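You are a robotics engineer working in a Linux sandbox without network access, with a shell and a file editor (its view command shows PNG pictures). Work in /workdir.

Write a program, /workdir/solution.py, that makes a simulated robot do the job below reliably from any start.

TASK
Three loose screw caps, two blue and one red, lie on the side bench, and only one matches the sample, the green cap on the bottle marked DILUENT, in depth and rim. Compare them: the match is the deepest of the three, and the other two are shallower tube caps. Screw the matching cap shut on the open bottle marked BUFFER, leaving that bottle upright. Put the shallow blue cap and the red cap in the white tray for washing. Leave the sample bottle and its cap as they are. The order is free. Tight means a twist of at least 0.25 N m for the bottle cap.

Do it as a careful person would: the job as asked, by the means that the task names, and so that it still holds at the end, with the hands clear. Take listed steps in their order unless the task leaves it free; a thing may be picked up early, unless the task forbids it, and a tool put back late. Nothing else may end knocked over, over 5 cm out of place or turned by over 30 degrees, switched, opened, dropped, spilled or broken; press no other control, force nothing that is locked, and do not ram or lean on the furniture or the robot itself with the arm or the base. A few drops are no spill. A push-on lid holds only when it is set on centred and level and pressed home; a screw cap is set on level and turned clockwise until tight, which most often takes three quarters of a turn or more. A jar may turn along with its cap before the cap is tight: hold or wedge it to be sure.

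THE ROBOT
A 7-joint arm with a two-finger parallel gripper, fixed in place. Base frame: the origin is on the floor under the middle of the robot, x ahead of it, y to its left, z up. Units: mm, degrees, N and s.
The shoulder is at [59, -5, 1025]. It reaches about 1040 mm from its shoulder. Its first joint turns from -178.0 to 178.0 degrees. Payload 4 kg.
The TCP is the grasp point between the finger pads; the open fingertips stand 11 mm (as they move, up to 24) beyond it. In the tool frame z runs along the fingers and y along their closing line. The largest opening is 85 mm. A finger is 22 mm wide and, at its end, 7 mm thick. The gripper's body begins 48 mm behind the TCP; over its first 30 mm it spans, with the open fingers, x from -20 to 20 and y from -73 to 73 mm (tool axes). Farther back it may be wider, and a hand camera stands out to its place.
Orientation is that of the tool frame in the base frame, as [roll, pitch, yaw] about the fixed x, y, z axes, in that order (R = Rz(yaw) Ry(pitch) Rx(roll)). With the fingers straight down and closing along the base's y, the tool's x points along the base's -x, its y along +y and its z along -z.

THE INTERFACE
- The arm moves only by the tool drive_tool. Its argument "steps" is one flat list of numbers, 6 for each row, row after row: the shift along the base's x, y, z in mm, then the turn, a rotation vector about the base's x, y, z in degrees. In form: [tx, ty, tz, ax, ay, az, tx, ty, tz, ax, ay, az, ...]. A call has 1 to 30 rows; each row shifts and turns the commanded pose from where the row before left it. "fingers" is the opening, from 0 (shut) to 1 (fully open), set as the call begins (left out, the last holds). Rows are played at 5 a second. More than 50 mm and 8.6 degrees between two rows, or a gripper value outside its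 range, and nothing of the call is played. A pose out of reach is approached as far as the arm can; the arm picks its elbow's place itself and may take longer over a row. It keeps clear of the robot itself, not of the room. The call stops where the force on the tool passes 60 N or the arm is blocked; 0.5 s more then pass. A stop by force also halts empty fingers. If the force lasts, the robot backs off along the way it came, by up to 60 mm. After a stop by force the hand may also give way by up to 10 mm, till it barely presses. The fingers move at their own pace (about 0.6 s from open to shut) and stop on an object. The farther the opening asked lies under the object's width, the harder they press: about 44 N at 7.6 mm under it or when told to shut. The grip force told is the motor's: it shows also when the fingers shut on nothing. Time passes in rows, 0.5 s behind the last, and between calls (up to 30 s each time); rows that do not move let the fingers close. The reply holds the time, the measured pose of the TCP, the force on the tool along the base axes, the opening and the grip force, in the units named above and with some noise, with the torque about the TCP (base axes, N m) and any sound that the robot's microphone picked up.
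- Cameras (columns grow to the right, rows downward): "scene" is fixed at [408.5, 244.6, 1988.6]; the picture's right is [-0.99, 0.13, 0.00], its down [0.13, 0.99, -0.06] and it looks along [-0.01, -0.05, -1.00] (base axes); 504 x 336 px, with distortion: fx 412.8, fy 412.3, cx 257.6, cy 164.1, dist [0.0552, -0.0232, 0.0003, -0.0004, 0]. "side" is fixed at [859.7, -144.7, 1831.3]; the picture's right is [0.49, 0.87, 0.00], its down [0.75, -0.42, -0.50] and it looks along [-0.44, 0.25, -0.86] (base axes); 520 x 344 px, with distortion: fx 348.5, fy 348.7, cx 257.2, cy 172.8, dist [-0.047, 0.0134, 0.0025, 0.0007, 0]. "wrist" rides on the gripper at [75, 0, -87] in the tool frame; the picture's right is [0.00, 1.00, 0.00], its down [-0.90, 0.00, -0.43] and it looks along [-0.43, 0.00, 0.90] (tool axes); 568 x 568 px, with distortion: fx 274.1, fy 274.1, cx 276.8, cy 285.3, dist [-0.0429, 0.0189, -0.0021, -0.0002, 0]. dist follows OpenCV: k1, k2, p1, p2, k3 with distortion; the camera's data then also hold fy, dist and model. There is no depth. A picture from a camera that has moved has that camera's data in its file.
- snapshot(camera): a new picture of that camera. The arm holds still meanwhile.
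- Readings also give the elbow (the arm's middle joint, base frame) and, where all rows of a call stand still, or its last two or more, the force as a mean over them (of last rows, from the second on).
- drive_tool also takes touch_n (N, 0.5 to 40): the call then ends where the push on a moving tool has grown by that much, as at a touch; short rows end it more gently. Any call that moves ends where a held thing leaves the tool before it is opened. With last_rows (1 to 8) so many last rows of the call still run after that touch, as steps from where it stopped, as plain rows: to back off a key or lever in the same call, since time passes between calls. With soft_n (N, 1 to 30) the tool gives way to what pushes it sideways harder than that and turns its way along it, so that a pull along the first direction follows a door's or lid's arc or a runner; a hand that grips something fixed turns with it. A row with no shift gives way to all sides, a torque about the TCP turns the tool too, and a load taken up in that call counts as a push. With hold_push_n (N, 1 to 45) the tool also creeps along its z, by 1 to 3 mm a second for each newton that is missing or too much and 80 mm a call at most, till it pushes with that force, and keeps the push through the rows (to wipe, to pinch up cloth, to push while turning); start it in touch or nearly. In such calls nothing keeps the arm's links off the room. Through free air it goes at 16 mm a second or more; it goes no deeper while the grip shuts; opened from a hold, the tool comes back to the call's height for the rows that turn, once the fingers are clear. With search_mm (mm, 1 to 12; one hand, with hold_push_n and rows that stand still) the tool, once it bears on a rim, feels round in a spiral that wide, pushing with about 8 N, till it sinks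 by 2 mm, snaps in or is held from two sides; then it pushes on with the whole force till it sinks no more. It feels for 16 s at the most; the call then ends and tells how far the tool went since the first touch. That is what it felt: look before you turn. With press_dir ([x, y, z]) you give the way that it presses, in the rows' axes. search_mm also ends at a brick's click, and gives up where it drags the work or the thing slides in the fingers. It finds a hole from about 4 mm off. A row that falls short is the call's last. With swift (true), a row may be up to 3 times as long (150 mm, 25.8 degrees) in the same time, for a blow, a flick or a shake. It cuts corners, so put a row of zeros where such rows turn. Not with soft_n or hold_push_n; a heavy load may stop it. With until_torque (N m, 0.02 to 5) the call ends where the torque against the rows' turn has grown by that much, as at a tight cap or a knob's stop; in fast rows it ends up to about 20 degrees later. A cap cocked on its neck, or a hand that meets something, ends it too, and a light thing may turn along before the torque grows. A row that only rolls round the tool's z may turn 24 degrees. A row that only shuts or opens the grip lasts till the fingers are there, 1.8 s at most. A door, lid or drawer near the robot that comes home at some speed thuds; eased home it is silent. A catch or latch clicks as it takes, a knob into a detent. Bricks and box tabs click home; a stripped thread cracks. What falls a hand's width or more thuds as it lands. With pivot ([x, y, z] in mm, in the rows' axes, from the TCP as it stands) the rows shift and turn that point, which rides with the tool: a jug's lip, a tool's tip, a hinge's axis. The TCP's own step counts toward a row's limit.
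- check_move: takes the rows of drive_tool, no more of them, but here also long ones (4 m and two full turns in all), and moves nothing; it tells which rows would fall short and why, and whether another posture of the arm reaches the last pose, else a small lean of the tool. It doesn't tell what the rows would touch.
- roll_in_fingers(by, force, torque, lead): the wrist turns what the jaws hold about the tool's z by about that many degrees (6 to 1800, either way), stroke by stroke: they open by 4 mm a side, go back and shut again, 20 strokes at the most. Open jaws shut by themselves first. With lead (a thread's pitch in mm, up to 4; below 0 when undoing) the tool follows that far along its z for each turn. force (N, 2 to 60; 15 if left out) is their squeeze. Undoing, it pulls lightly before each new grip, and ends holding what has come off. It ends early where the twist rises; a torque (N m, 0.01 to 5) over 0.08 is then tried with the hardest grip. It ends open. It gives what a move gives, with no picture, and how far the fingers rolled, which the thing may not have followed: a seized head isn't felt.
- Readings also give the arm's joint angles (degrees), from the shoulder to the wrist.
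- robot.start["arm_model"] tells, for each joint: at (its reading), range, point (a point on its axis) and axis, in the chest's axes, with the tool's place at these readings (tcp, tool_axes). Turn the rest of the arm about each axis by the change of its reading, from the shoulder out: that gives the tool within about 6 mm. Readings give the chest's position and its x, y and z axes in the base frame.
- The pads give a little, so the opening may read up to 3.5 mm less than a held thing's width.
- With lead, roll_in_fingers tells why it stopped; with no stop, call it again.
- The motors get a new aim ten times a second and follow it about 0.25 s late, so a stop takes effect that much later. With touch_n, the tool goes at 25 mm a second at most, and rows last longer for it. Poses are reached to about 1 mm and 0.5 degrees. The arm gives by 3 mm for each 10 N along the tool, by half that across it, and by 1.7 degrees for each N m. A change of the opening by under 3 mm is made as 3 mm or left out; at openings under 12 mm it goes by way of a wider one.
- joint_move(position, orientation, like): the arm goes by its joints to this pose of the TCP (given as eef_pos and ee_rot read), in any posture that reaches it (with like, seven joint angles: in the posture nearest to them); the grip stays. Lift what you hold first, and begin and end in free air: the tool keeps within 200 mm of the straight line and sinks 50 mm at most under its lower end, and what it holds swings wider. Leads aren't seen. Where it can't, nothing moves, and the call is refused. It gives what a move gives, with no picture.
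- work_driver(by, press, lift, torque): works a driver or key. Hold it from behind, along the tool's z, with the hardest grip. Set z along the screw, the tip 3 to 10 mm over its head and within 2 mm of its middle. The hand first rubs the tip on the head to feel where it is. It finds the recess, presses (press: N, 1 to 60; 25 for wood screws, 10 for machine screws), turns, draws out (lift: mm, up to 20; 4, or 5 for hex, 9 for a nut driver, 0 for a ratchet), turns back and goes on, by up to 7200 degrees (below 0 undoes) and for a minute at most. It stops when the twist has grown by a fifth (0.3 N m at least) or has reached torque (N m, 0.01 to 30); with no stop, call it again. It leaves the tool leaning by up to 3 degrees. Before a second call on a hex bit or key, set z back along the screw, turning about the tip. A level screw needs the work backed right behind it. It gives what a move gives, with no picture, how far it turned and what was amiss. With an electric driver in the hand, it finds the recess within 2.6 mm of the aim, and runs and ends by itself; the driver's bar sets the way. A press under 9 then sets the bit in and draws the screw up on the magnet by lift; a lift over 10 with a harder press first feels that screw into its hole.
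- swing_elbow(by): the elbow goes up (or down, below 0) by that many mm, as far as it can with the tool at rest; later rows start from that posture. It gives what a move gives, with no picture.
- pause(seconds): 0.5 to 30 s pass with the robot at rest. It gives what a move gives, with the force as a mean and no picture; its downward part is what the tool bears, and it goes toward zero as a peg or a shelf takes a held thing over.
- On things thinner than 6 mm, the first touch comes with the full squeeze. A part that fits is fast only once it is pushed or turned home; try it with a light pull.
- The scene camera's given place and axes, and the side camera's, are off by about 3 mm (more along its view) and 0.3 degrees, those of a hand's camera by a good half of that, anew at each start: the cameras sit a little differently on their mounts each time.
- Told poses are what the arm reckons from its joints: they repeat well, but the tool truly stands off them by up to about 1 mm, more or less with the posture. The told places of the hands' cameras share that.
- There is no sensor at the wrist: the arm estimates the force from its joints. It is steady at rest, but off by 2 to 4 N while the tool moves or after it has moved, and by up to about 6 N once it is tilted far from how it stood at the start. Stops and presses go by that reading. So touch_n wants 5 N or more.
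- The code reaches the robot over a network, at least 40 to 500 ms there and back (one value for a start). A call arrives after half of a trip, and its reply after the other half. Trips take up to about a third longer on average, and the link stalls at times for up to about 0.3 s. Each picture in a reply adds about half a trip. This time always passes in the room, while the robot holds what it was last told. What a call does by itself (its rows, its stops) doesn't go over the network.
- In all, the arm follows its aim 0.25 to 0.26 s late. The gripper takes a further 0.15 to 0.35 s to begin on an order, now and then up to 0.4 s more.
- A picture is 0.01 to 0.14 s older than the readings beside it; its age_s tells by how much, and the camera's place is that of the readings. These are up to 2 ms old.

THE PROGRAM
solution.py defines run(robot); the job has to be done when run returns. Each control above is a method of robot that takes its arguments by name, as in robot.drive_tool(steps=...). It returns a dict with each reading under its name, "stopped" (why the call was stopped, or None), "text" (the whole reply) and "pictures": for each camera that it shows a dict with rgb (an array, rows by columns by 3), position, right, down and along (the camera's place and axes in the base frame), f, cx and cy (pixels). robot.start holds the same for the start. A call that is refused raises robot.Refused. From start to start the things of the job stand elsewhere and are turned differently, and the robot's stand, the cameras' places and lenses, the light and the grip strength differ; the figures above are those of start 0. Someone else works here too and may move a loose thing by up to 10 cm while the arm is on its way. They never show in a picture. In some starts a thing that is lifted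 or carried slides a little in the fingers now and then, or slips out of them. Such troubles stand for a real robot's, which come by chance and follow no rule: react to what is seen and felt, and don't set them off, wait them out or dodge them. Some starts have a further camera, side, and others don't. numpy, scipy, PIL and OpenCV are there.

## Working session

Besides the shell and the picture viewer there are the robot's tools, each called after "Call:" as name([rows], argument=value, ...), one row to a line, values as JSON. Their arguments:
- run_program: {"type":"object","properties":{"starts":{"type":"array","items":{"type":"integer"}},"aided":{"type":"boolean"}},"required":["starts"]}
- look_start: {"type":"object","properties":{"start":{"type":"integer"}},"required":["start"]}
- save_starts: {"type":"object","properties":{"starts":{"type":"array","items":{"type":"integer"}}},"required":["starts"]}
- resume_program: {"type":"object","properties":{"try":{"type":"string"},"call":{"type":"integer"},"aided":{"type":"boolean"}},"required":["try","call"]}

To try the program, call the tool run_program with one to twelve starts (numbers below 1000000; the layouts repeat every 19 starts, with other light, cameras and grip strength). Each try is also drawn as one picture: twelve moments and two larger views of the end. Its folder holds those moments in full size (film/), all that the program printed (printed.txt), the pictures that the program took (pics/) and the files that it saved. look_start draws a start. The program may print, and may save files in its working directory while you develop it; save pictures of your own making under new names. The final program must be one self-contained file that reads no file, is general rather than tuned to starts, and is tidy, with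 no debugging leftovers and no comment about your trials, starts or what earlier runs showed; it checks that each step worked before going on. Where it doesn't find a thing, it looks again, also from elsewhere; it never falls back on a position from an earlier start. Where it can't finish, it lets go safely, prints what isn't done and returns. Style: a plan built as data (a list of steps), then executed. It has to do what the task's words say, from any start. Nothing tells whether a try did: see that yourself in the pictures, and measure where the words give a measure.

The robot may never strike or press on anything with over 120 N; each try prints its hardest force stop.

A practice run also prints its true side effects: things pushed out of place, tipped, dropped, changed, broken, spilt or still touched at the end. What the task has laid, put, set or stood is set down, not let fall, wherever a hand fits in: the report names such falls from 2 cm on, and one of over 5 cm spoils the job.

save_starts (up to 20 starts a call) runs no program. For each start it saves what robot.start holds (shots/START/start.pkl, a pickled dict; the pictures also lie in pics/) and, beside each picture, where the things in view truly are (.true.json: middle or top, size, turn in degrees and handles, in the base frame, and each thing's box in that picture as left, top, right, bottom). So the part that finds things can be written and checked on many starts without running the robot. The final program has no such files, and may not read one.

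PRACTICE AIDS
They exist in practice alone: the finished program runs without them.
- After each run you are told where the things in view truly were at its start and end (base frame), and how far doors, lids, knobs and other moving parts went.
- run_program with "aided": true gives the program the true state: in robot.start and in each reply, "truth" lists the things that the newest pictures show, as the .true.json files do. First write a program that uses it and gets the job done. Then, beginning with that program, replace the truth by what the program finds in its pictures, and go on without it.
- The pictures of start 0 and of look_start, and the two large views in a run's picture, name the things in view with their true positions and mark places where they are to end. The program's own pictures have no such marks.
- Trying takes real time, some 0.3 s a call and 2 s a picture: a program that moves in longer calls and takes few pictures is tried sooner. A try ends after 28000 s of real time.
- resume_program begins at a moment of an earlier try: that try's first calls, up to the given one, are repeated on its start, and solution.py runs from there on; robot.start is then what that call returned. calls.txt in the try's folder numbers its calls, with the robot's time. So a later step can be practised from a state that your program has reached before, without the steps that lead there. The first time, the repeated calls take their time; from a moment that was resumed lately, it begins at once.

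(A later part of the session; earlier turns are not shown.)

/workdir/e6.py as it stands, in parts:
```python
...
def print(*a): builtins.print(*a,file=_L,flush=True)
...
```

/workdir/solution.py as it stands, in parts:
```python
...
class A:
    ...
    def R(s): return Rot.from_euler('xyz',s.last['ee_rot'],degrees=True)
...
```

Call:
run_program(starts=[4], aided=true)

```text
start 4: the program ran to its end; ended at 10 s after 6 calls; force stops 0; side effects: none; picture: runs/017_start4/film.png
truly, at the start (base frame, mm): buffer bottle middle [555.0, 449.0, 966.0], turned 104.0 degrees; tall tube cap middle [629.0, 78.0, 906.0], turned -135.0 degrees; reagent reservoir middle [289.0, 363.0, 921.0], turned -113.0 degrees; tall tube cap middle [629.0, 191.0, 906.0], turned -135.0 degrees; diluent bottle middle [958.0, 253.0, 966.0], turned 154.0 degrees; bottle cap middle [516.0, 219.0, 908.0], turned -135.0 degrees; stirrer plate stir dial middle [649.0, 261.0, 950.0], turned to 0.0 degrees (shut 0.0, open 180.0); stirrer plate heat dial middle [586.0, 324.0, 950.0], turned to 270.0 degrees (shut 270.0, open 0.0)
truly, at the end (base frame, mm): buffer bottle middle [555.0, 449.0, 966.0], turned 104.0 degrees; tall tube cap middle [629.0, 78.0, 906.0], turned -135.0 degrees; reagent reservoir middle [289.0, 363.0, 921.0], turned -113.0 degrees; tall tube cap middle [629.0, 191.0, 906.0], turned -135.0 degrees; diluent bottle middle [958.0, 253.0, 966.0], turned 154.0 degrees; bottle cap middle [516.0, 219.0, 908.0], turned -135.0 degrees; stirrer plate heat dial middle [586.0, 324.0, 950.0], turned to 270.0 degrees (shut 270.0, open 0.0); stirrer plate stir dial middle [649.0, 261.0, 950.0], turned to 0.0 degrees (shut 0.0, open 180.0)
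truly, parts that move: stirrer plate stir dial turns from 0 (shut) to 180 (open) degrees: 0 at the start, 0 to 0 on the way, 0 at the end; stirrer plate heat dial turns from 270 (shut) to 0 (open) degrees: 270 at the start, 270 to 270 on the way, 270 at the end
start [375.0, 21.7, 1144.6] [-179.8, 0.0, -179.9] [108.0, -24.6, 71.9, 89.8, 23.7, 97.7, 145.7] [122.1, -157.9, 1410.1] [0.0, 0.0, 0.0] None
up [375.2, 21.9, 1279.7] [180.0, 0.1, -179.8] [126.8, -7.7, 113.1, 59.1, 8.0, 117.5, 170.4] [102.1, -32.0, 1443.0] [0.7, 0.5, 1.1] None
time_s: 2.4
eef_pos: [375.2, 21.9, 1279.7]
ee_rot: [180.0, 0.1, -179.8]
ft_force: [0.7, 0.5, 1.1]
moment: [-0.04, -0.05, 0.21]
grip_width: 85.3
gripper_force: 0.1
joint angles: [126.8, -7.7, 113.1, 59.1, 8.0, 117.5, 170.4]
elbow: [102.1, -32.0, 1443.0]
out of reach, approached as far as the arm can: row 5 (row 5: joint 6 at its end (1 is at the shoulder); short by 11.0 mm and 0.0 degrees)
joints allow a turn about the tool's z of: [350.0, 0.0]
chest position: [-0.0, -0.1, 1024.8]
chest axes: [[1.0, 0.0, 0.0], [0.0, 1.0, 0.0], [0.0, 0.0, 1.0]]
s [398.8, -20.7, 1279.8] [179.7, 0.2, 113.7] [154.2, -8.2, 155.8, 54.5, 3.8, 117.6, 117.4] [118.9, -9.0, 1442.1] [0.6, 0.8, 1.0] None
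time_s: 5.1
eef_pos: [398.8, -20.7, 1279.8]
ee_rot: [179.7, 0.2, 113.7]
ft_force: [0.6, 0.8, 1.0]
moment: [0.05, -0.17, 0.01]
grip_width: 85.3
gripper_force: 0.1
joint angles: [154.2, -8.2, 155.8, 54.5, 3.8, 117.6, 117.4]
elbow: [118.9, -9.0, 1442.1]
out of reach, approached as far as the arm can: row 9 (row 9: joint 6 at its end (1 is at the shoulder); short by 4.0 mm and 4.0 degrees)
joints allow a turn about the tool's z of: [290.0, -60.0]
chest position: [-0.0, -0.1, 1024.8]
chest axes: [[1.0, 0.0, 0.0], [0.0, 1.0, 0.0], [0.0, 0.0, 1.0]]
s [410.1, -19.5, 1278.8] [179.6, 0.3, 106.0] [155.2, -9.9, 155.1, 52.8, 4.9, 117.7, 108.6] [131.1, -12.9, 1440.0] [-0.2, 1.5, -0.1] None
s [415.6, 1.4, 1277.9] [179.4, 0.0, 90.8] [161.0, -10.4, 158.2, 52.1, 4.4, 117.5, 90.4] [135.0, -7.1, 1438.9] [0.9, -0.8, 0.1] None
s [418.9, 12.4, 1276.4] [179.4, 0.1, 88.4] [162.4, -10.9, 157.2, 52.1, 4.8, 117.2, 85.9] [139.0, -5.9, 1438.9] [0.4, -0.2, 0.2] None
s [395.7, 91.6, 1278.4] [179.7, -0.2, 75.8] [173.6, -9.5, 155.7, 53.3, 4.4, 117.6, 60.2] [128.8, 9.8, 1440.1] [0.7, -0.1, 1.0] None
```

```bash
cd /workdir; cat > reach.py <<'E'
import json,glob,numpy as np,math
L1,L2,L3=420.8,314.4,309.6
def ok(r,z,lean=0):
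    wr=r-L3*math.sin(math.radians(lean)); wz=z+L3*math.cos(math.radians(lean))-1024.6
    d=math.hypot(wr,wz)
    c=(d*d-L1*L1-L2*L2)/(2*L1*L2)
    if c>math.cos(math.radians(5)): return False
    j4=math.degrees(math.acos(c)); j2=math.degrees(math.atan2(wr,wz)-math.atan2(L2*math.sin(math.radians(j4)),L1+L2*c))
    j6=180-lean-j2-j4
    return j6<=116.5 and j4<145
def zmax(r,lean=0):
    zs=[z for z in range(850,1500) if ok(r,z,lean)]
    return max(zs) if zs else None
if __name__=='__main__':
    for r in range(250,760,25): print(r,[zmax(r,l) for l in (0,5,10,15,25,45)])
    for k in range(19):
        T={}
        for f in glob.glob(f'shots/{k}/pics/*.true.json'):
            d=json.load(open(f)); d=d['things'] if isinstance(d,dict) else d
            for t in d:
                c=t.get('centre') or t.get('middle')
                if c: T[(t['name'],tuple(c))]=t
        s=''
        for (n,c),t in sorted(T.items()):
            if 'dial' in n: continue
            r=math.hypot(c[0]-59,c[1]+5)
            if n=='bottle cap' and c[2]>1000: continue
            s+=f" {n[:4]}({c[0]:.0f},{c[1]:.0f}) r{r:.0f}"+(f" zmax {zmax(r)}" if n.startswith('buf') else '')
        print(k,s)
E
python reach.py
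```

```text
Traceback (most recent call last):
  File "/workdir/reach.py", line 15, in <module>
    for r in range(250,760,25): print(r,[zmax(r,l) for l in (0,5,10,15,25,45)])
                                         ~~~~^^^^^
  File "/workdir/reach.py", line 12, in zmax
    zs=[z for z in range(850,1500) if ok(r,z,lean)]
                                      ~~^^^^^^^^^^
  File "/workdir/reach.py", line 8, in ok
    j4=math.degrees(math.acos(c)); j2=math.degrees(math.atan2(wr,wz)-math.atan2(L2*math.sin(math.radians(j4)),L1+L2*c))
                    ~~~~~~~~~^^^
ValueError: math domain error
```

```bash
cd /workdir; sed -i 's/if c>math.cos(math.radians(5)): return False/if c>math.cos(math.radians(5)) or c<-1: return False/' reach.py; python reach.py
```

```text
250 [1274, 1298, 1323, 1349, 1403, 1499]
275 [1276, 1300, 1326, 1352, 1407, 1499]
300 [1275, 1301, 1327, 1354, 1410, 1499]
325 [1273, 1300, 1327, 1354, 1410, 1499]
350 [1270, 1297, 1325, 1353, 1410, 1499]
375 [1265, 1293, 1321, 1350, 1408, 1499]
400 [1259, 1287, 1316, 1346, 1404, 1499]
425 [1250, 1280, 1310, 1340, 1399, 1499]
450 [1240, 1271, 1302, 1332, 1392, 1499]
475 [1228, 1260, 1292, 1323, 1383, 1494]
500 [1214, 1247, 1280, 1312, 1373, 1484]
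525 [1198, 1232, 1266, 1298, 1361, 1473]
550 [1179, 1215, 1249, 1283, 1346, 1461]
575 [1156, 1194, 1230, 1265, 1329, 1448]
600 [1130, 1170, 1208, 1244, 1309, 1433]
625 [1098, 1141, 1181, 1218, 1287, 1417]
650 [1057, 1105, 1148, 1188, 1263, 1400]
675 [1004, 1061, 1111, 1156, 1237, 1381]
700 [937, 1010, 1068, 1119, 1208, 1360]
725 [None, 944, 1017, 1077, 1175, 1338]
750 [None, None, 953, 1026, 1139, 1313]
0  bott(516,219) r509 buff(428,267) r458 zmax 1237 dilu(729,-43) r671 reag(298,442) r507 tall(629,78) r576 tall(629,191) r603
1  bott(445,290) r486 buff(385,332) r469 zmax 1231 dilu(665,119) r619 reag(275,507) r556 tall(559,148) r523 tall(559,262) r567
2  benc(233,615) r644 bott(481,113) r438 buff(407,141) r377 zmax 1264 coni(537,509) r702 dilu(681,-59) r624 reag(319,326) r421 spon(155,438) r453 stir(682,286) r688 tall(350,484) r569 tall(428,407) r553 tall(594,-28) r535 tall(594,85) r543 tall(389,446) r559
3  bott(481,184) r462 buff(331,236) r363 zmax 1268 dilu(533,108) r487 reag(298,445) r510 tall(428,477) r607 tall(594,43) r537 tall(594,156) r559
4  bott(516,219) r509 buff(555,449) r672 zmax 1010 dilu(958,253) r935 reag(289,363) r434 tall(629,78) r576 tall(629,191) r603
5  bott(587,219) r574 buff(558,301) r585 zmax 1146 dilu(858,86) r804 reag(437,414) r564 spon(262,545) r586 tall(456,591) r716 tall(534,513) r703 tall(700,78) r646 tall(700,191) r670 tall(495,552) r707
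6  bott(551,255) r556 buff(591,508) r739 zmax None dilu(963,246) r938 reag(347,527) r605 tall(665,113) r617 tall(665,226) r649
7  bott(445,149) r416 buff(517,431) r632 zmax 1087 dilu(862,186) r825 reag(204,277) r317 stir(647,322) r673 tall(392,442) r557 tall(559,7) r500 tall(559,120) r515
8  bott(552,184) r528 buff(445,270) r474 zmax 1229 dilu(815,200) r783 reag(331,366) r460 tall(498,477) r652 tall(665,43) r608 tall(665,156) r627
9  bott(445,78) r395 buff(442,292) r485 zmax 1223 coni(502,474) r652 dilu(707,31) r649 reag(283,249) r339 stir(647,251) r641 tall(315,449) r521 tall(392,371) r502 tall(559,-64) r503 tall(559,50) r503 tall(353,410) r509
10  bott(339,184) r338 buff(353,400) r500 zmax 1214 dilu(639,37) r582 reag(145,340) r356 stir(541,357) r603 tall(286,477) r533 tall(453,42) r397 tall(453,156) r426 tall(247,516) r554
11  bott(516,219) r509 buff(305,296) r389 zmax 1262 dilu(876,309) r875 reag(421,351) r508 spon(191,544) r565 tall(385,590) r678 tall(463,513) r657 tall(629,78) r576 tall(629,191) r603 tall(424,552) r666
12  bott(445,219) r446 buff(350,275) r404 zmax 1257 coni(502,615) r762 dilu(807,344) r825 reag(231,408) r447 stir(647,392) r709 tall(315,590) r648 tall(392,513) r616 tall(559,78) r507 tall(559,191) r537 tall(353,552) r630
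13  bott(481,184) r462 buff(476,393) r576 zmax 1155 dilu(891,200) r857 reag(358,323) r444 tall(594,43) r537 tall(594,156) r559
14  benc(163,686) r699 benc(150,714) r725 bott(410,184) r399 buff(308,177) r308 zmax 1275 coni(467,580) r713 dilu(826,233) r803 reag(261,332) r393 spon(85,509) r515 tall(279,555) r602 tall(357,477) r567 tall(523,42) r466 tall(523,156) r491 tall(318,516) r582
15  bott(481,113) r438 buff(529,356) r593 zmax 1138 dilu(693,-97) r641 reag(372,294) r433 tall(594,-28) r535 tall(594,85) r543
16  bott(516,219) r509 buff(555,455) r676 zmax 1001 dilu(845,79) r790 reag(370,433) r537 stir(717,392) r768 tall(463,513) r657 tall(629,78) r576 tall(629,191) r603
17  bott(410,184) r399 buff(284,175) r288 zmax 1276 dilu(740,159) r700 reag(201,343) r376 tall(523,43) r466 tall(523,156) r491
18  buff(418,436) r569 zmax 1162 dilu(825,165) r785 reag(262,470) r517 spon(191,615) r634 tall(385,661) r742 tall(629,149) r590 tall(629,262) r629
```

```bash
cd /workdir; cat > dump.py <<'E'
import pickle,sys,cv2,numpy as np
# dump.py run out ncol size tag[:i] ...
run,out,nc,sz=sys.argv[1],sys.argv[2],int(sys.argv[3]),int(sys.argv[4])
P=pickle.load(open(f'runs/{run}/pics.pkl','rb'))
ims=[]
for t in sys.argv[5:]:
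    n,_,i=t.partition(':')
    L=[p for p in P if p['tag']==n]
    for p in (L if i=='' else [L[int(i)]]):
        im=cv2.cvtColor(p['pic']['rgb'],cv2.COLOR_RGB2BGR); im=cv2.resize(im,(sz,sz),interpolation=cv2.INTER_AREA if sz<568 else cv2.INTER_CUBIC)
        cv2.putText(im,n,(3,14),0,.5,(0,255,255),1); ims.append(im)
while len(ims)%nc: ims.append(np.zeros_like(ims[0]))
cv2.imwrite(out,np.vstack([np.hstack(ims[i:i+nc]) for i in range(0,len(ims),nc)]))
E
python dump.py 016_start11 v/a.png 3 568 survey:3 survey:4 cap_t1:0 ring:0 hover2:1 traylow:0
```

```text
(no output)
```

View /workdir/v/a.png

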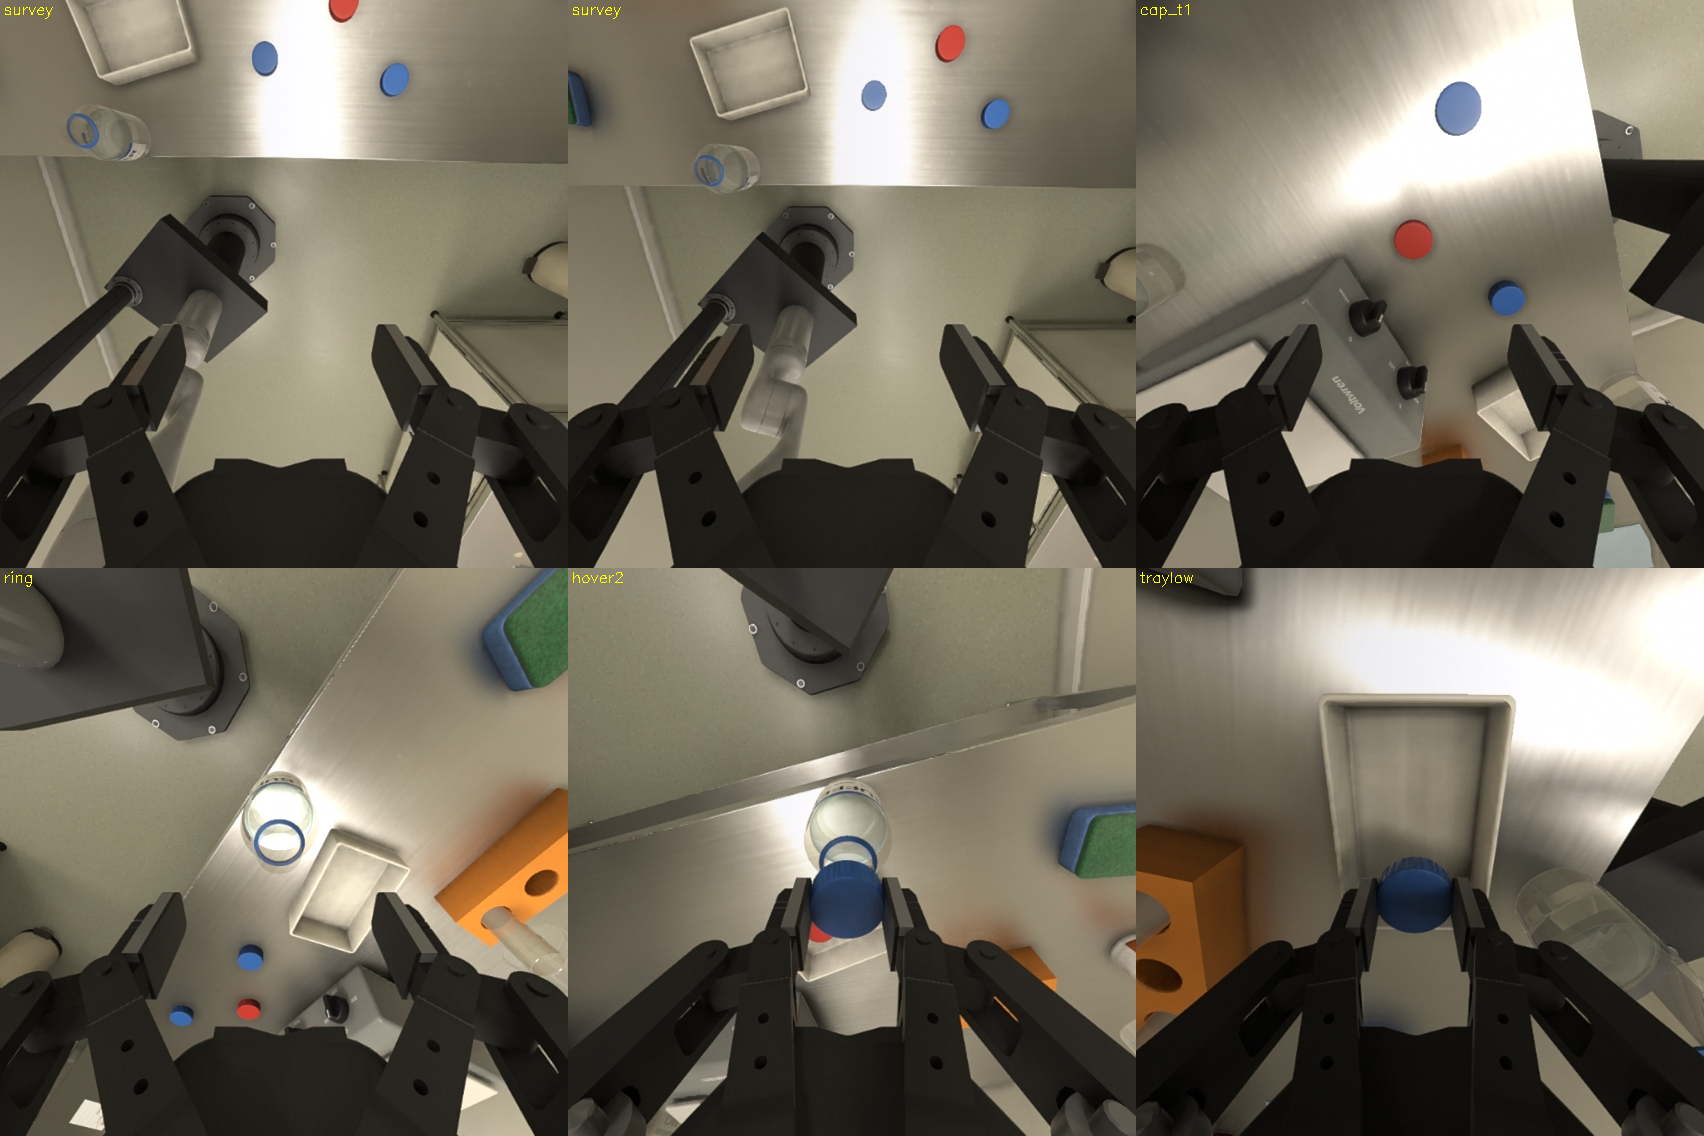

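```bash
cd /workdir; cat > m0.py <<'E'
import math, pickle
import numpy as np
from scipy.spatial.transform import Rotation as Rot

def wrap(a): return (a+180)%360-180
def unit(deg): return np.array([math.cos(math.radians(deg)),math.sin(math.radians(deg))])

class Arm:
    def __init__(s,robot):
        s.robot=robot; s.state=robot.start
        m=robot.start['arm_model']; pts=np.array(m['point'])+robot.start['chest position']
        s.foot=pts[0,:2]; s.shoulder_z=pts[1,2]
        s.upper=np.linalg.norm(pts[3]-pts[1]); s.fore=np.linalg.norm(pts[5]-pts[3])
        s.hand=np.linalg.norm(np.array(m['tcp'])-m['point'][5]); s.wrist_limit=m['range'][5][1]
        s.truth=robot.start.get('truth'); s.pics=[]
    def take(s,r):
        s.state=r
        if r.get('truth'): s.truth=r['truth']
        return r
    @property
    def pos(s): return np.array(s.state['eef_pos'],float)
    @property
    def rot(s): return Rot.from_euler('xyz',s.state['ee_rot'],degrees=True)
    def radius(s,p): return float(np.linalg.norm(np.asarray(p)[:2]-s.foot))
    def bearing(s,p): d=np.asarray(p)[:2]-s.foot; return math.degrees(math.atan2(d[1],d[0]))
    def orientation(s,p,spin,lean):
        return Rot.from_euler('ZYZX',[0,0,0],degrees=True) if 0 else Rot.from_euler('ZYZ',[s.bearing(p),-lean,spin],degrees=True)*Rot.from_euler('x',180,degrees=True)
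    def spin_lean(s):
        m=(Rot.from_euler('z',-s.bearing(s.pos),degrees=True)*s.rot).as_matrix()
        lean=math.degrees(math.atan2(m[0,2],-m[2,2]))
        x=Rot.from_euler('y',lean,degrees=True).apply(m[:,0]); spin=math.degrees(math.atan2(x[1],x[0]))
        j7=s.state['joint angles'][6]
        return j7+wrap(spin-j7),lean
    def bend(s,p,lean):
        l=math.radians(lean); r=s.radius(p)-s.hand*math.sin(l); z=p[2]+s.hand*math.cos(l)-s.shoulder_z
        c=(r*r+z*z-s.upper**2-s.fore**2)/(2*s.upper*s.fore)
        if not -0.8<c<0.95: return None
        e=math.acos(c); sh=math.degrees(math.atan2(r,z)-math.atan2(s.fore*math.sin(e),s.upper+s.fore*c)); e=math.degrees(e)
        w=180-lean-sh-e
        return (sh,e,w) if w<s.wrist_limit-3 else None
    def lean_for(s,p,least=0):
        return next((l for l in range(int(least),70) if s.bend(p,l)),None)
    def drive(s,rows,**k):
        return s.take(s.robot.drive_tool(steps=[float(x) for r in rows for x in r],**k))
    def straighten(s,p,spin,lean):
        sh,e,w=s.bend(p,lean)
        return s.take(s.robot.joint_move(position=[float(v) for v in p],orientation=[float(v) for v in s.orientation(p,spin,lean).as_euler('xyz',degrees=True)],like=[s.bearing(p),sh,0,e,0,w,spin]))
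    def path(s,goal,spin,lean,step):
        p0=s.pos; s0,l0=s.spin_lean(); d=goal-p0
        turn=abs(spin-s0+wrap(s.bearing(goal)-s.bearing(p0)))+abs(lean-l0)
        n=max(1,math.ceil(np.linalg.norm(d)/step),math.ceil(turn/7))
        while True:
            rows=[]; R=s.rot
            for i in range(1,n+1):
                f=i/n; p=p0+f*d; l=l0+f*(lean-l0)
                if i<n and not s.bend(p,l): l=s.lean_for(p,l) or l
                R1=s.orientation(p,s0+f*(spin-s0),l); rows.append([*(d/n),*(R1*R.inv()).as_rotvec(degrees=True)]); R=R1
            if max(np.linalg.norm(r[3:]) for r in rows)<8.3 or n>120: return rows
            n+=2
    def go(s,p,spin=None,lean=0,step=40,tol=2.5,**k):
        p=np.array(p,float)
        if spin is None: spin=s.spin_lean()[0]
        lean=s.lean_for(p,lean)
        for t in range(5):
            rows=s.path(p,spin,lean,step); s.drive(rows[:30],**k)
            if s.state['stopped']: return False
            if np.linalg.norm(s.pos-p)<tol and (s.rot.inv()*s.orientation(p,spin,lean)).magnitude()<math.radians(1): return True
        print('SHORT',p,spin,lean,s.state['text'])
        return False
    def show(s,tag):
        l=s.state; print(tag,'t',l['time_s'],l['eef_pos'],l['ee_rot'],'F',l['ft_force'],'M',l['moment'],'w',l['grip_width'],l['gripper_force'],'j',l['joint angles'],l['stopped'])
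    def snap(s,tag='',cam='wrist'):
        r=s.robot.snapshot(camera=cam); pic=r['pictures'][cam]
        if r.get('truth'): s.truth=r['truth']
        s.pics.append(dict(tag=tag,cam=cam,pic=pic,pos=s.state['eef_pos'],rot=s.state['ee_rot'],w=s.state['grip_width'],truth=r.get('truth')))
        return pic
    def save(s): pickle.dump(s.pics,open('pics.pkl','wb'))

import builtins
_L=open('log.txt','w')
def print(*a): builtins.print(*a,file=_L,flush=True)
def upd(a,W):
    tl=a.truth
    if isinstance(tl,dict): tl=tl.get('things',tl)
    for t in tl:
        if 'size' not in t: continue
        c=np.array(t['centre'])
        if t['name']=='bottle cap':
            if 'dilu' in W and np.linalg.norm(c[:2]-W['dilu']['centre'][:2])<5: continue
            if c[2]==1028 and 'dilu' not in W: continue
            k='cap'
        elif t['name']=='tall tube cap' and tuple(t['size'])==(36,36,12) and (c[2]<950 or W.get('held') in ('t0','t1')):
            ks=[k for k in ('t0','t1') if k in W]
            k=min(ks,key=lambda k:np.linalg.norm(c-W[k]['centre'])) if ks else 't0'
            if W.get('held') in ('t0','t1'):
                o='t1' if W['held']=='t0' else 't0'
                k=o if np.linalg.norm(c-W[o]['centre'])<3 else W['held']
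            if len(ks)==1 and np.linalg.norm(c-W[k]['centre'])>20: k='t1'
        else: k={'buffer bottle':'buff','diluent bottle':'dilu','reagent reservoir':'tray'}.get(t['name'])
        if not k: continue
        if k in W and k!=W.get('held') and np.linalg.norm(c-W[k]['centre'])>3: print('   MOVED',k,W[k]['centre'],'->',t['centre'],t['yaw'],t['tilt'],'t',a.state['time_s'])
        W[k]=t
E
cat > e9.py <<'E'
def run(robot):
    a=Arm(robot); W={}; upd(a,W)
    for c,p in robot.start['pictures'].items(): a.pics.append(dict(tag='start',cam=c,pic=p,pos=a.state['eef_pos'],rot=a.state['ee_rot'],w=85,truth=robot.start['truth']))
    def snap(tag,cam='wrist'):
        a.snap(tag,cam); upd(a,W)
    P=lambda k:np.array(W[k]['centre'][:2])
    a.show('start')
    a.drive([[0,0,(1235-a.pos[2])/3,0,0,0]]*3); a.show('up')
    p=np.array([*(a.foot+330*unit(a.bearing(a.pos))),1245])
    a.straighten(p,0,0); a.show('straight')
    az=[-5,20,45,70]
    for t in az:
        a.go([*(a.foot+330*unit(t)),1270],0,10); a.show('s'); snap('survey')
        if t in (-5,70): snap('scene','scene')
    for t in az[::-1]:
        a.go([*(a.foot+450*unit(t)),1280],0,24); a.show('s'); snap('survey')
    for k in ('cap','t0','t1'):
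        for sp in ((-90,90) if k=='cap' else (0,)):
            a.go([*P(k),1075],sp); a.show(k); snap('cap_'+k)
    for sp in (90,0,-90):
        a.go([*P('buff'),1100],sp if a.radius(P('buff'))<610 else 0); a.show('ring'); snap('ring')
    a.go([*a.pos[:2],1120]); a.go([*P('tray'),1120],0); snap('tray')
    y=wrap(2*(W['tray']['yaw']-a.bearing(P('tray'))))/2
    a.go([*P('tray'),1060],y); snap('tray')
    a.save()
E
cat m0.py e9.py > solution.py; python -c "
import json;d=json.load(open('/workdir/shots/2/pics/000_scene.true.json'));print([ (t['name'],t.get('size')) for t in (d['things'] if isinstance(d,dict) else d)])"
```

```text
[('buffer bottle', [62.0, 62.0, 133.0]), ('tall tube cap', [36.0, 36.0, 12.0]), ('reagent reservoir', [128.0, 86.0, 42.0]), ('tall tube cap', [36.0, 36.0, 12.0]), ('diluent bottle', [62.0, 62.0, 133.0]), ('stirrer plate heat dial', None), ('tall tube', [29.0, 28.0, 112.0]), ('bottle cap', [35.0, 35.0, 16.0]), ('stirrer plate stir dial', None), ('tall tube stand', [64.0, 170.0, 50.0]), ('tall tube', [29.0, 28.0, 112.0]), ('stirrer plate', [200.0, 271.0, 100.0]), ('conical flask', [84.0, 84.0, 145.0]), ('sponge', None), ('bottle cap', [35.0, 35.0, 16.0]), ('bench cleaner bottle', [99.0, 52.0, 225.0])]
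```

Call:
run_program(starts=[4,6], aided=true)

```text
start 4: the program ran to its end; ended at 51 s after 39 calls; force stops 0; side effects: none; picture: runs/018_start4/film.png
truly, at the start (base frame, mm): buffer bottle middle [555.0, 449.0, 966.0], turned 104.0 degrees; tall tube cap middle [629.0, 78.0, 906.0], turned -135.0 degrees; reagent reservoir middle [289.0, 363.0, 921.0], turned -113.0 degrees; tall tube cap middle [629.0, 191.0, 906.0], turned -135.0 degrees; diluent bottle middle [958.0, 253.0, 966.0], turned 154.0 degrees; bottle cap middle [516.0, 219.0, 908.0], turned -135.0 degrees; stirrer plate stir dial middle [649.0, 261.0, 950.0], turned to 0.0 degrees (shut 0.0, open 180.0); stirrer plate heat dial middle [586.0, 324.0, 950.0], turned to 270.0 degrees (shut 270.0, open 0.0)
truly, at the end (base frame, mm): buffer bottle middle [555.0, 449.0, 966.0], turned 104.0 degrees; tall tube cap middle [629.0, 78.0, 906.0], turned -135.0 degrees; reagent reservoir middle [289.0, 363.0, 921.0], turned -113.0 degrees; tall tube cap middle [629.0, 191.0, 906.0], turned -135.0 degrees; diluent bottle middle [958.0, 253.0, 966.0], turned 154.0 degrees; tall tube middle [463.0, 513.0, 959.0], turned -135.0 degrees; sponge middle [191.0, 545.0, 916.0]; tall tube middle [385.0, 591.0, 959.0], turned -135.0 degrees; tall tube stand middle [424.0, 552.0, 925.0], turned -135.0 degrees; bottle cap middle [516.0, 219.0, 908.0], turned -135.0 degrees; stirrer plate heat dial middle [586.0, 324.0, 950.0], turned to 270.0 degrees (shut 270.0, open 0.0); bench cleaner bottle middle [269.0, 721.0, 1012.0], turned -65.0 degrees; stirrer plate stir dial middle [649.0, 261.0, 950.0], turned to 0.0 degrees (shut 0.0, open 180.0); conical flask middle [573.0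, 615.0, 972.0], turned -45.0 degrees; stirrer plate middle [717.0, 392.0, 950.0], turned -45.0 degrees
truly, parts that move: stirrer plate stir dial turns from 0 (shut) to 180 (open) degrees: 0 at the start, 0 to 0 on the way, 0 at the end; stirrer plate heat dial turns from 270 (shut) to 0 (open) degrees: 270 at the start, 270 to 270 on the way, 270 at the end; bench cleaner bottle trigger turns from 0 (shut) to 20 (open) degrees: -0 at the start, -0 to -0 on the way, -0 at the end; lab balance tare button slides from 0 (shut) to 2 (open) mm: -0 at the start, -0 to -0 on the way, -0 at the end

start 6: the program ran to its end; ended at 97 s after 79 calls; force stops 0; side effects: none; picture: runs/018_start6/film.png
truly, at the start (base frame, mm): buffer bottle middle [591.0, 508.0, 966.0], turned -147.0 degrees; tall tube cap middle [665.0, 113.0, 906.0], turned -135.0 degrees; reagent reservoir middle [347.0, 527.0, 921.0], turned -150.0 degrees; tall tube cap middle [665.0, 226.0, 906.0], turned -135.0 degrees; diluent bottle middle [963.0, 246.0, 966.0], turned 16.0 degrees; bottle cap middle [551.0, 255.0, 908.0], turned -135.0 degrees; stirrer plate heat dial middle [621.0, 360.0, 950.0], turned to 270.0 degrees (shut 270.0, open 0.0); stirrer plate stir dial middle [685.0, 296.0, 950.0], turned to 0.0 degrees (shut 0.0, open 180.0)
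truly, at the end (base frame, mm): buffer bottle middle [591.0, 508.0, 966.0], turned -147.0 degrees; tall tube cap middle [665.0, 113.0, 906.0], turned -135.0 degrees; reagent reservoir middle [347.0, 527.0, 921.0], turned -150.0 degrees; tall tube cap middle [665.0, 226.0, 906.0], turned -135.0 degrees; diluent bottle middle [963.0, 246.0, 966.0], turned 16.0 degrees; stirrer plate stir dial middle [685.0, 296.0, 950.0], turned to 0.0 degrees (shut 0.0, open 180.0); stirrer plate heat dial middle [621.0, 360.0, 950.0], turned to 270.0 degrees (shut 270.0, open 0.0); bottle cap middle [551.0, 255.0, 908.0], turned -135.0 degrees; stirrer plate middle [753.0, 428.0, 950.0], turned -45.0 degrees; tall tube middle [498.0, 548.0, 959.0], turned -135.0 degrees; bottle cap middle [963.0, 246.0, 1028.0], turned 16.0 degrees; tall tube stand middle [460.0, 587.0, 925.0], turned -135.0 degrees; conical flask middle [608.0, 651.0, 972.0], turned -45.0 degrees; stirrer plate plug middle [996.0, 473.0, 1030.0], turned -45.0 degrees; stirrer plate cord middle [940.0, 491.0, 922.0]; tall tube middle [421.0, 626.0, 959.0], turned -135.0 degrees
truly, parts that move: stirrer plate heat dial turns from 270 (shut) to 0 (open) degrees: 270 at the start, 270 to 270 on the way, 270 at the end; stirrer plate stir dial turns from 0 (shut) to 180 (open) degrees: 0 at the start, 0 to 0 on the way, 0 at the end; bench cleaner bottle trigger turns from 0 (shut) to 20 (open) degrees: -0 at the start, -0 to -0 on the way, -0 at the end; lab balance tare button slides from 0 (shut) to 2 (open) mm: -0 at the start, -0 to -0 on the way, -0 at the end
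```

```bash
cd /workdir; cut -c1-200 runs/018_start4/log.txt | head -30; grep -A14 SHORT runs/018_start6/log.txt | grep -E "SHORT|reach|joint" | cut -c1-220 | head -30; python dump.py 018_start6 v/a.png 4 450 survey ring tray
```

```text
start t 0.0 [375.0, 21.7, 1144.6] [-179.8, 0.0, -179.9] F [0.0, 0.0, 0.0] M [0.0, 0.0, 0.0] w 85.3 0.1 j [108.0, -24.6, 71.9, 89.8, 23.7, 97.7, 145.7] None
up t 1.2 [374.7, 21.2, 1234.6] [-179.9, 0.1, 180.0] F [2.0, 0.7, 0.4] M [-0.08, 0.18, 0.13] w 85.3 0.0 j [114.0, -21.4, 75.1, 71.0, 22.7, 113.0, 149.4] None
straight t 9.5 [389.3, 22.2, 1244.8] [179.8, 0.0, 4.0] F [-0.3, -0.2, 1.3] M [0.02, -0.22, 0.17] w 85.3 0.0 j [6.4, 4.7, 3.1, 64.7, -0.1, 110.5, 0.6] None
s t 10.7 [388.3, -29.2, 1270.4] [-179.9, -10.0, -5.3] F [0.7, 0.7, -1.1] M [-0.14, -0.13, 0.19] w 85.3 0.1 j [1.9, -1.6, 7.0, 67.2, 0.1, 104.4, -0.2] None
s t 12.7 [369.9, 113.9, 1269.6] [-179.9, -10.1, 20.1] F [-0.3, 1.2, -0.2] M [-0.2, -0.27, 0.18] w 85.3 0.1 j [13.6, -1.3, -5.9, 67.1, -0.3, 104.1, 0.5] None
s t 14.5 [293.5, 232.8, 1270.1] [179.8, -10.0, 45.2] F [0.8, 0.9, 0.6] M [-0.14, -0.1, 0.18] w 85.3 0.1 j [25.4, -1.0, -18.7, 66.6, -0.3, 104.3, 0.9] None
s t 17.6 [173.1, 309.7, 1270.2] [-179.6, -10.0, 70.0] F [1.4, -0.5, -0.9] M [0.01, -0.11, 0.21] w 85.3 0.0 j [61.4, -1.2, -7.5, 66.9, -0.7, 104.4, 0.9] None
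s t 19.4 [214.0, 423.1, 1279.4] [179.9, -23.5, 70.0] F [1.0, -0.5, 0.1] M [-0.1, -0.07, 0.14] w 85.3 0.0 j [61.9, 5.2, -9.3, 62.6, 1.3, 88.8, -0.7] None
s t 21.4 [377.6, 317.5, 1280.2] [-179.9, -24.3, 44.7] F [1.2, -0.2, 0.6] M [0.04, -0.07, 0.27] w 85.3 0.0 j [46.5, 4.1, 1.9, 63.9, -0.2, 87.7, 0.1] None
s t 23.4 [483.2, 154.0, 1279.9] [179.8, -24.2, 20.2] F [0.6, 2.1, 0.2] M [-0.39, -0.13, -0.03] w 85.3 0.2 j [31.5, 4.2, 13.2, 63.9, -1.4, 87.9, 1.5] None
s t 25.3 [508.0, -40.0, 1280.0] [-179.7, -24.0, -5.0] F [-0.2, 0.0, -0.2] M [-0.02, -0.17, 0.22] w 85.3 0.1 j [15.9, 4.1, 24.6, 64.1, -3.3, 88.2, 2.7] None
cap t 28.6 [516.9, 219.8, 1075.0] [179.9, 0.0, -64.5] F [0.4, 0.9, 1.5] M [-0.06, -0.13, 0.22] w 85.3 0.0 j [40.4, 28.2, 26.7, 66.0, -12.3, 88.5, -80.7] None
cap t 34.6 [517.0, 219.4, 1075.3] [179.6, 0.1, 115.7] F [1.6, 0.0, 1.3] M [0.11, 0.08, -0.09] w 85.3 0.1 j [19.0, 27.6, -11.7, 65.5, 5.5, 87.0, 86.1] None
t0 t 38.6 [628.8, 78.9, 1075.4] [-179.7, 0.2, 7.9] F [0.6, 0.7, -0.1] M [-0.16, -0.11, 0.02] w 85.3 0.1 j [13.0, 38.6, 13.8, 46.2, -8.9, 96.2, 4.8] None
t1 t 40.8 [629.4, 190.9, 1075.5] [-179.9, -0.3, 18.6] F [1.4, -0.2, -0.8] M [0.12, -0.19, 0.24] w 85.3 0.0 j [21.8, 43.4, 10.9, 36.7, -7.6, 100.0, 3.4] None
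ring t 43.3 [554.8, 449.3, 1099.1] [179.8, -9.9, 42.1] F [0.9, 0.3, 0.6] M [-0.03, 0.0, 0.0] w 85.3 0.2 j [43.3, 49.0, 5.9, 21.7, -4.8, 99.4, 1.1] None
ring t 45.0 [555.2, 448.8, 1100.5] [179.9, -10.0, 42.1] F [0.2, 0.4, 0.8] M [-0.03, -0.05, 0.03] w 85.3 0.1 j [43.2, 49.0, 5.9, 21.5, -4.8, 99.6, 1.1] None
ring t 46.0 [555.6, 449.3, 1099.3] [-179.7, -9.9, 42.4] F [0.0, 0.3, 0.6] M [-0.14, -0.02, 0.21] w 85.3 0.1 j [43.0, 49.3, 5.7, 21.0, -5.1, 99.9, 1.4] None
SHORT [ 214.0090645   422.86167935 1280.        ] 0 24 time_s: 29.8
joint angles: [175.9, -8.0, 95.0, 66.3, 11.5, 89.5, -7.1]
out of reach, approached as far as the arm can: row 1 (row 1: joint 1 at its end (1 is at the shoulder); short by 15.0 mm and 1.0 degrees)
joints allow a turn about the tool's z of: [170.0, -180.0]
SHORT [ 551.  255. 1075.] -90 0 time_s: 45.2
joint angles: [175.2, -50.3, 95.6, 56.9, 53.2, 105.3, -116.0]
out of reach, approached as far as the arm can: row 1 (row 1: joint 1 at its end (1 is at the shoulder); short by 16.0 mm and 3.0 degrees)
joints allow a turn about the tool's z of: [60.0, -290.0]
SHORT [ 551.  255. 1075.] 90 0 time_s: 54.5
joint angles: [175.3, -52.0, 92.8, 57.6, 55.9, 105.7, -7.5]
out of reach, approached as far as the arm can: row 4 (row 4: joint 1 at its end (1 is at the shoulder); short by 2.0 mm and 7.0 degrees)
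joints allow a turn about the tool's z of: [170.0, -180.0]
SHORT [ 665.  226. 1075.] 0 3 time_s: 62.8
joint angles: [175.2, -57.5, 97.3, 33.4, 65.6, 111.0, -19.0]
out of reach, approached as far as the arm can: row 1 (row 1: joint 1 at its end (1 is at the shoulder); short by 27.0 mm and 3.0 degrees)
joints allow a turn about the tool's z of: [150.0, -190.0]
SHORT [ 591.  508. 1100.] 0 21 time_s: 68.5
joint angles: [175.3, -55.6, 97.9, 39.9, 62.7, 106.2, -22.3]
out of reach, approached as far as the arm can: row 1 (row 1: joint 1 at its end (1 is at the shoulder); short by 32.0 mm and 3.0 degrees)
joints allow a turn about the tool's z of: [150.0, -200.0]
SHORT [ 591.  508. 1100.] 0 21 time_s: 74.0
joint angles: [175.5, -55.0, 97.2, 42.8, 62.5, 103.9, -24.4]
out of reach, approached as far as the arm can: row 1 (row 1: joint 1 at its end (1 is at the shoulder); short by 32.0 mm and 3.0 degrees)
joints allow a turn about the tool's z of: [150.0, -200.0]
SHORT [ 591.  508. 1100.] 0 21 time_s: 79.7
joint angles: [175.5, -54.7, 96.6, 44.7, 62.3, 102.2, -25.5]
out of reach, approached as far as the arm can: row 1 (row 1: joint 1 at its end (1 is at the shoulder); short by 36.0 mm and 4.0 degrees)
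joints allow a turn about the tool's z of: [150.0, -200.0]
SHORT [ 649.6  210.9 1120. ] -2.3608197541259415 5 time_s: 85.2
joint angles: [175.3, -54.6, 95.6, 43.6, 62.7, 103.1, -25.3]
```

View /workdir/v/a.png

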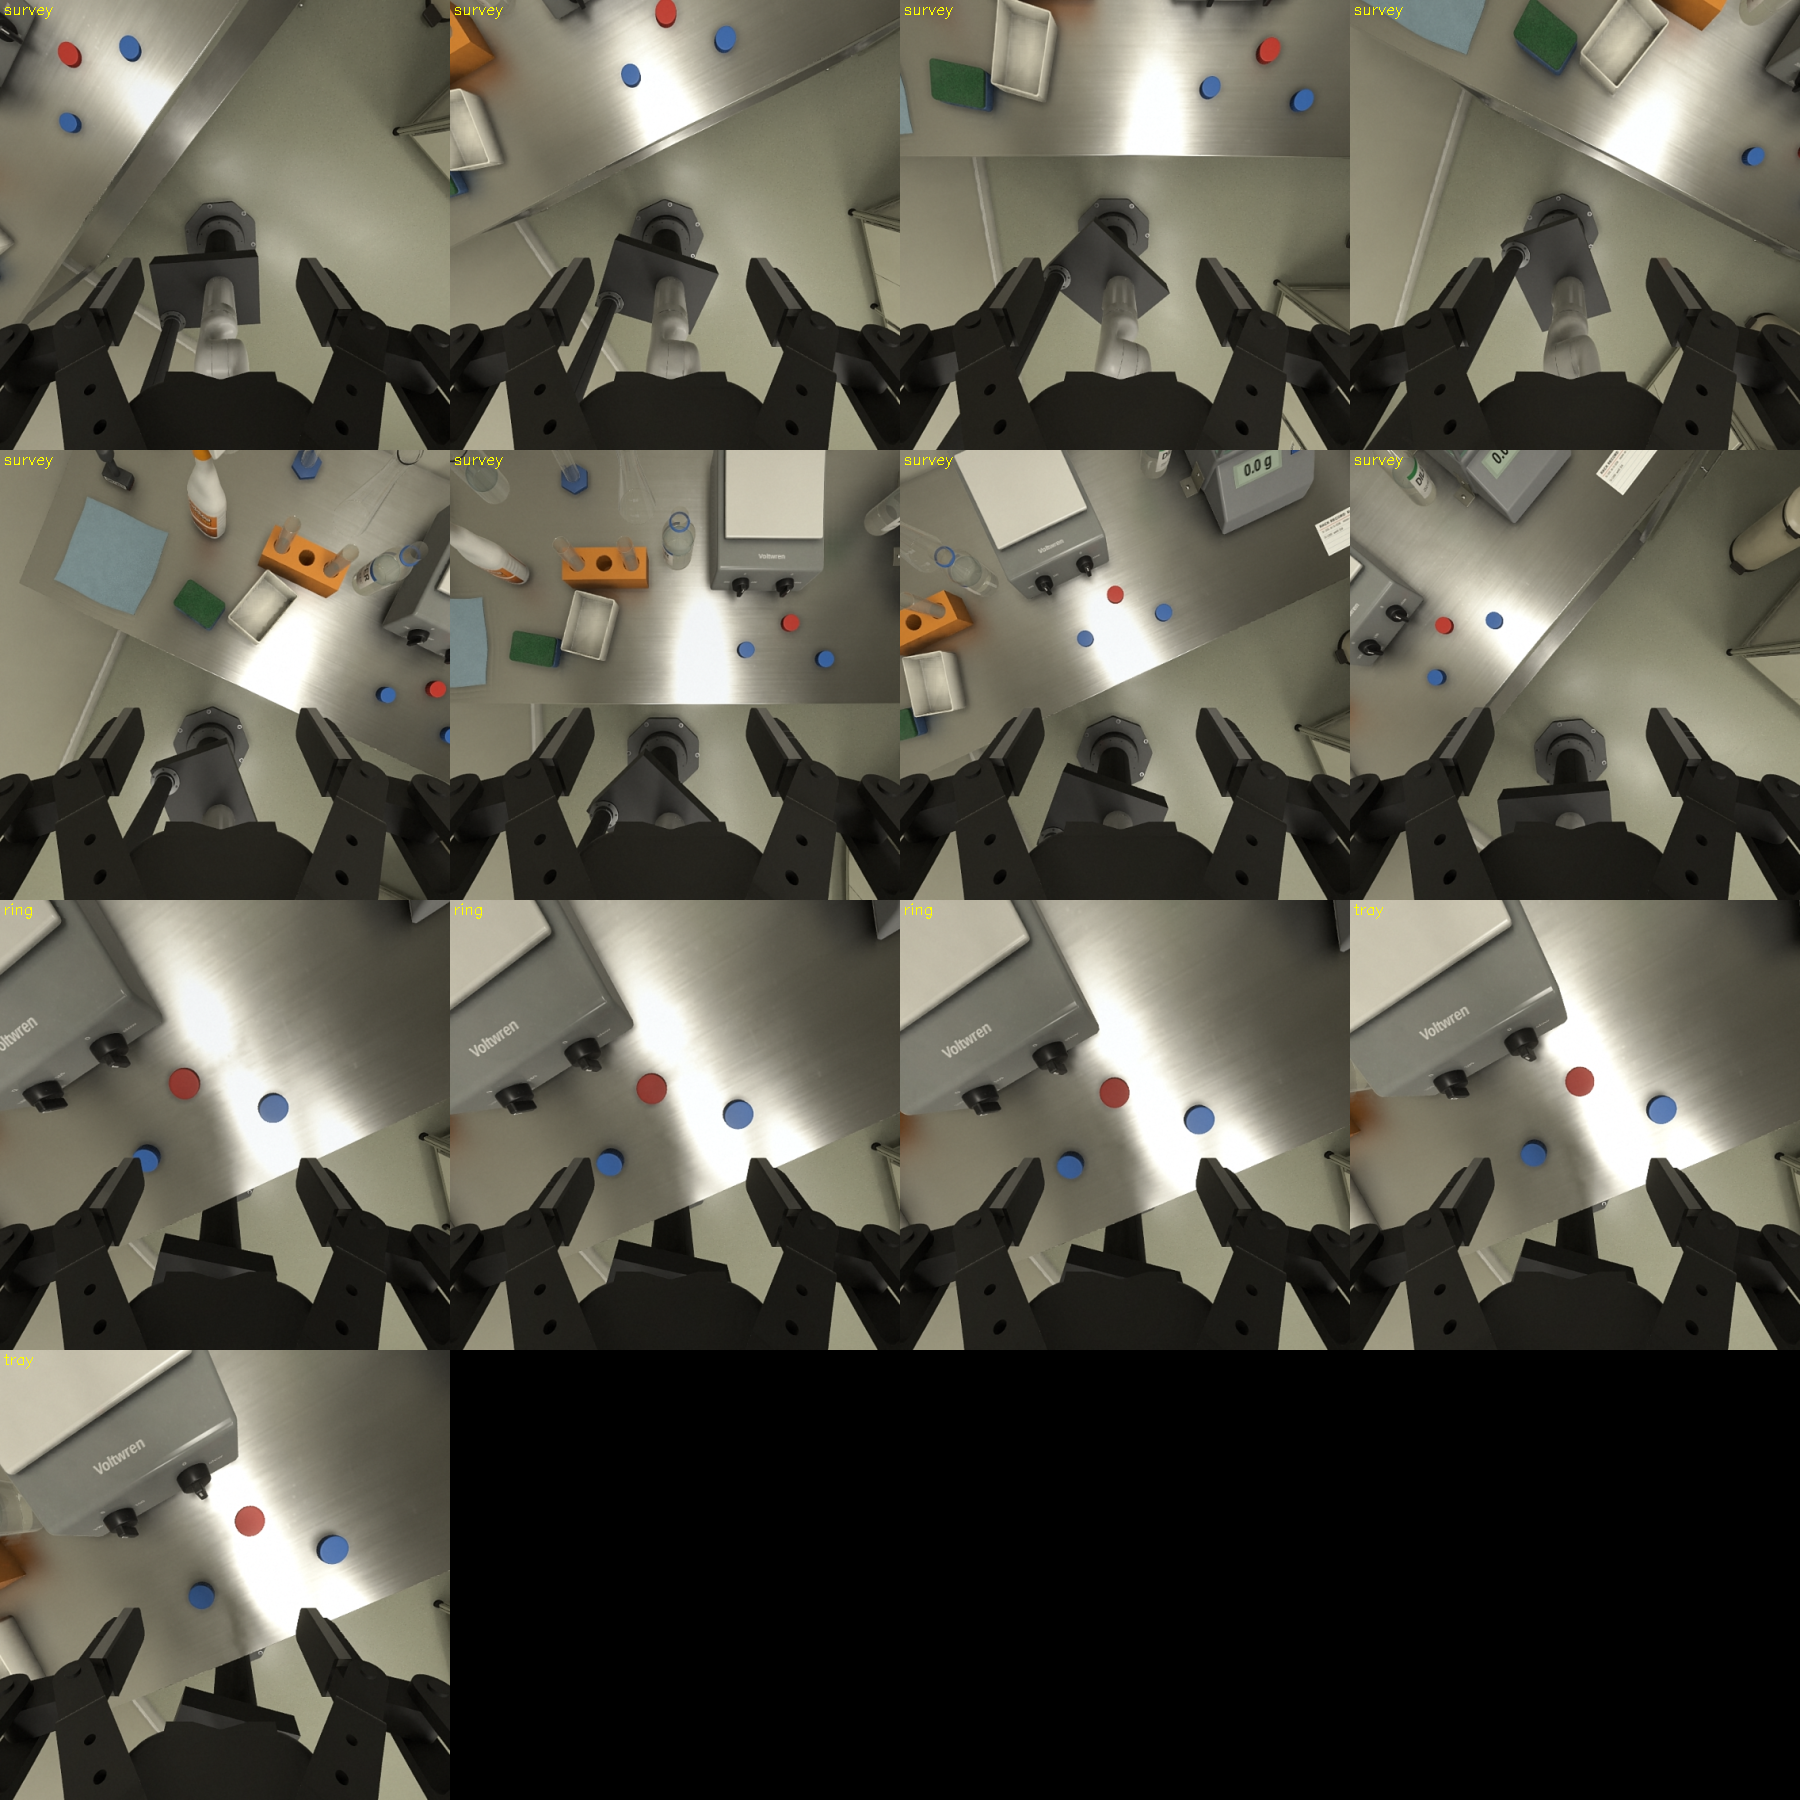

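```bash
cd /workdir; grep -E "^(start|up|straight|s) " runs/018_start6/log.txt | cut -c1-220 | sed 's/F \[.*\] w/w/' | head -12; python - <<'E'
import pickle
s=pickle.load(open('shots/6/start.pkl','rb')); print(s['text'])
E
```

```text
start t 0.0 [371.9, 60.0, 1144.1] [179.9, 0.1, 180.0] w 85.3 0.0 j [-60.3, 18.5, -94.7, 86.6, 18.5, 94.6, 146.9] None
up t 1.3 [372.3, 59.8, 1234.9] [179.9, 0.2, 180.0] w 85.3 0.0 j [-50.9, 17.7, -90.2, 67.6, 19.0, 111.2, 147.8] None
straight t 9.7 [384.1, 62.3, 1244.6] [179.8, 0.1, 10.8] w 85.3 0.0 j [8.8, 5.0, -2.4, 64.5, 0.4, 110.6, -0.3] None
s t 11.3 [388.8, -29.8, 1270.5] [-179.7, -10.1, -4.8] w 85.3 0.0 j [-0.2, -1.6, 5.5, 67.2, -0.4, 104.3, 0.8] None
s t 14.1 [369.9, 113.8, 1270.4] [179.8, -10.1, 19.6] w 85.3 0.1 j [12.0, -1.2, -7.8, 66.9, 0.1, 104.2, -0.3] None
s t 16.3 [293.6, 233.3, 1269.8] [-179.8, -9.8, 45.1] w 85.3 0.0 j [23.6, -0.7, -20.2, 66.4, -0.6, 104.5, 1.1] None
s t 20.6 [172.7, 310.1, 1270.2] [179.9, -10.1, 70.2] w 85.3 0.1 j [94.4, -2.3, 23.0, 67.8, 1.3, 104.2, -0.8] None
s t 29.8 [210.2, 408.9, 1281.0] [-179.8, -23.4, 69.9] w 85.3 0.1 j [175.9, -8.0, 95.0, 66.3, 11.5, 89.5, -7.1] None
s t 32.1 [378.1, 318.3, 1280.2] [-179.7, -24.2, 44.9] w 85.3 0.0 j [158.4, -10.3, 99.0, 65.3, 14.8, 88.8, -9.2] None
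s t 34.3 [483.1, 153.0, 1279.8] [179.7, -23.8, 20.2] w 85.3 0.0 j [136.3, -9.6, 103.3, 64.8, 13.9, 89.2, -8.0] None
s t 36.7 [508.7, -39.0, 1280.2] [-179.8, -24.1, -5.3] w 85.3 0.1 j [114.9, -7.1, 111.8, 64.9, 9.2, 88.2, -5.1] None
time_s: 0.0
eef_pos: [371.9, 60.0, 1144.1]
ee_rot: [179.9, 0.1, 180.0]
ft_force: [0.0, 0.0, 0.0]
moment: [0.0, 0.0, 0.0]
grip_width: 85.3
gripper_force: 0.0
joint angles: [-60.3, 18.5, -94.7, 86.6, 18.5, 94.6, 146.9]
elbow: [112.0, -117.1, 1425.9]
chest position: [0.1, 0.0, 1024.6]
chest axes: [[1.0, 0.0002, 0.0], [-0.0002, 1.0, 0.0], [0.0, 0.0, 1.0]]
```

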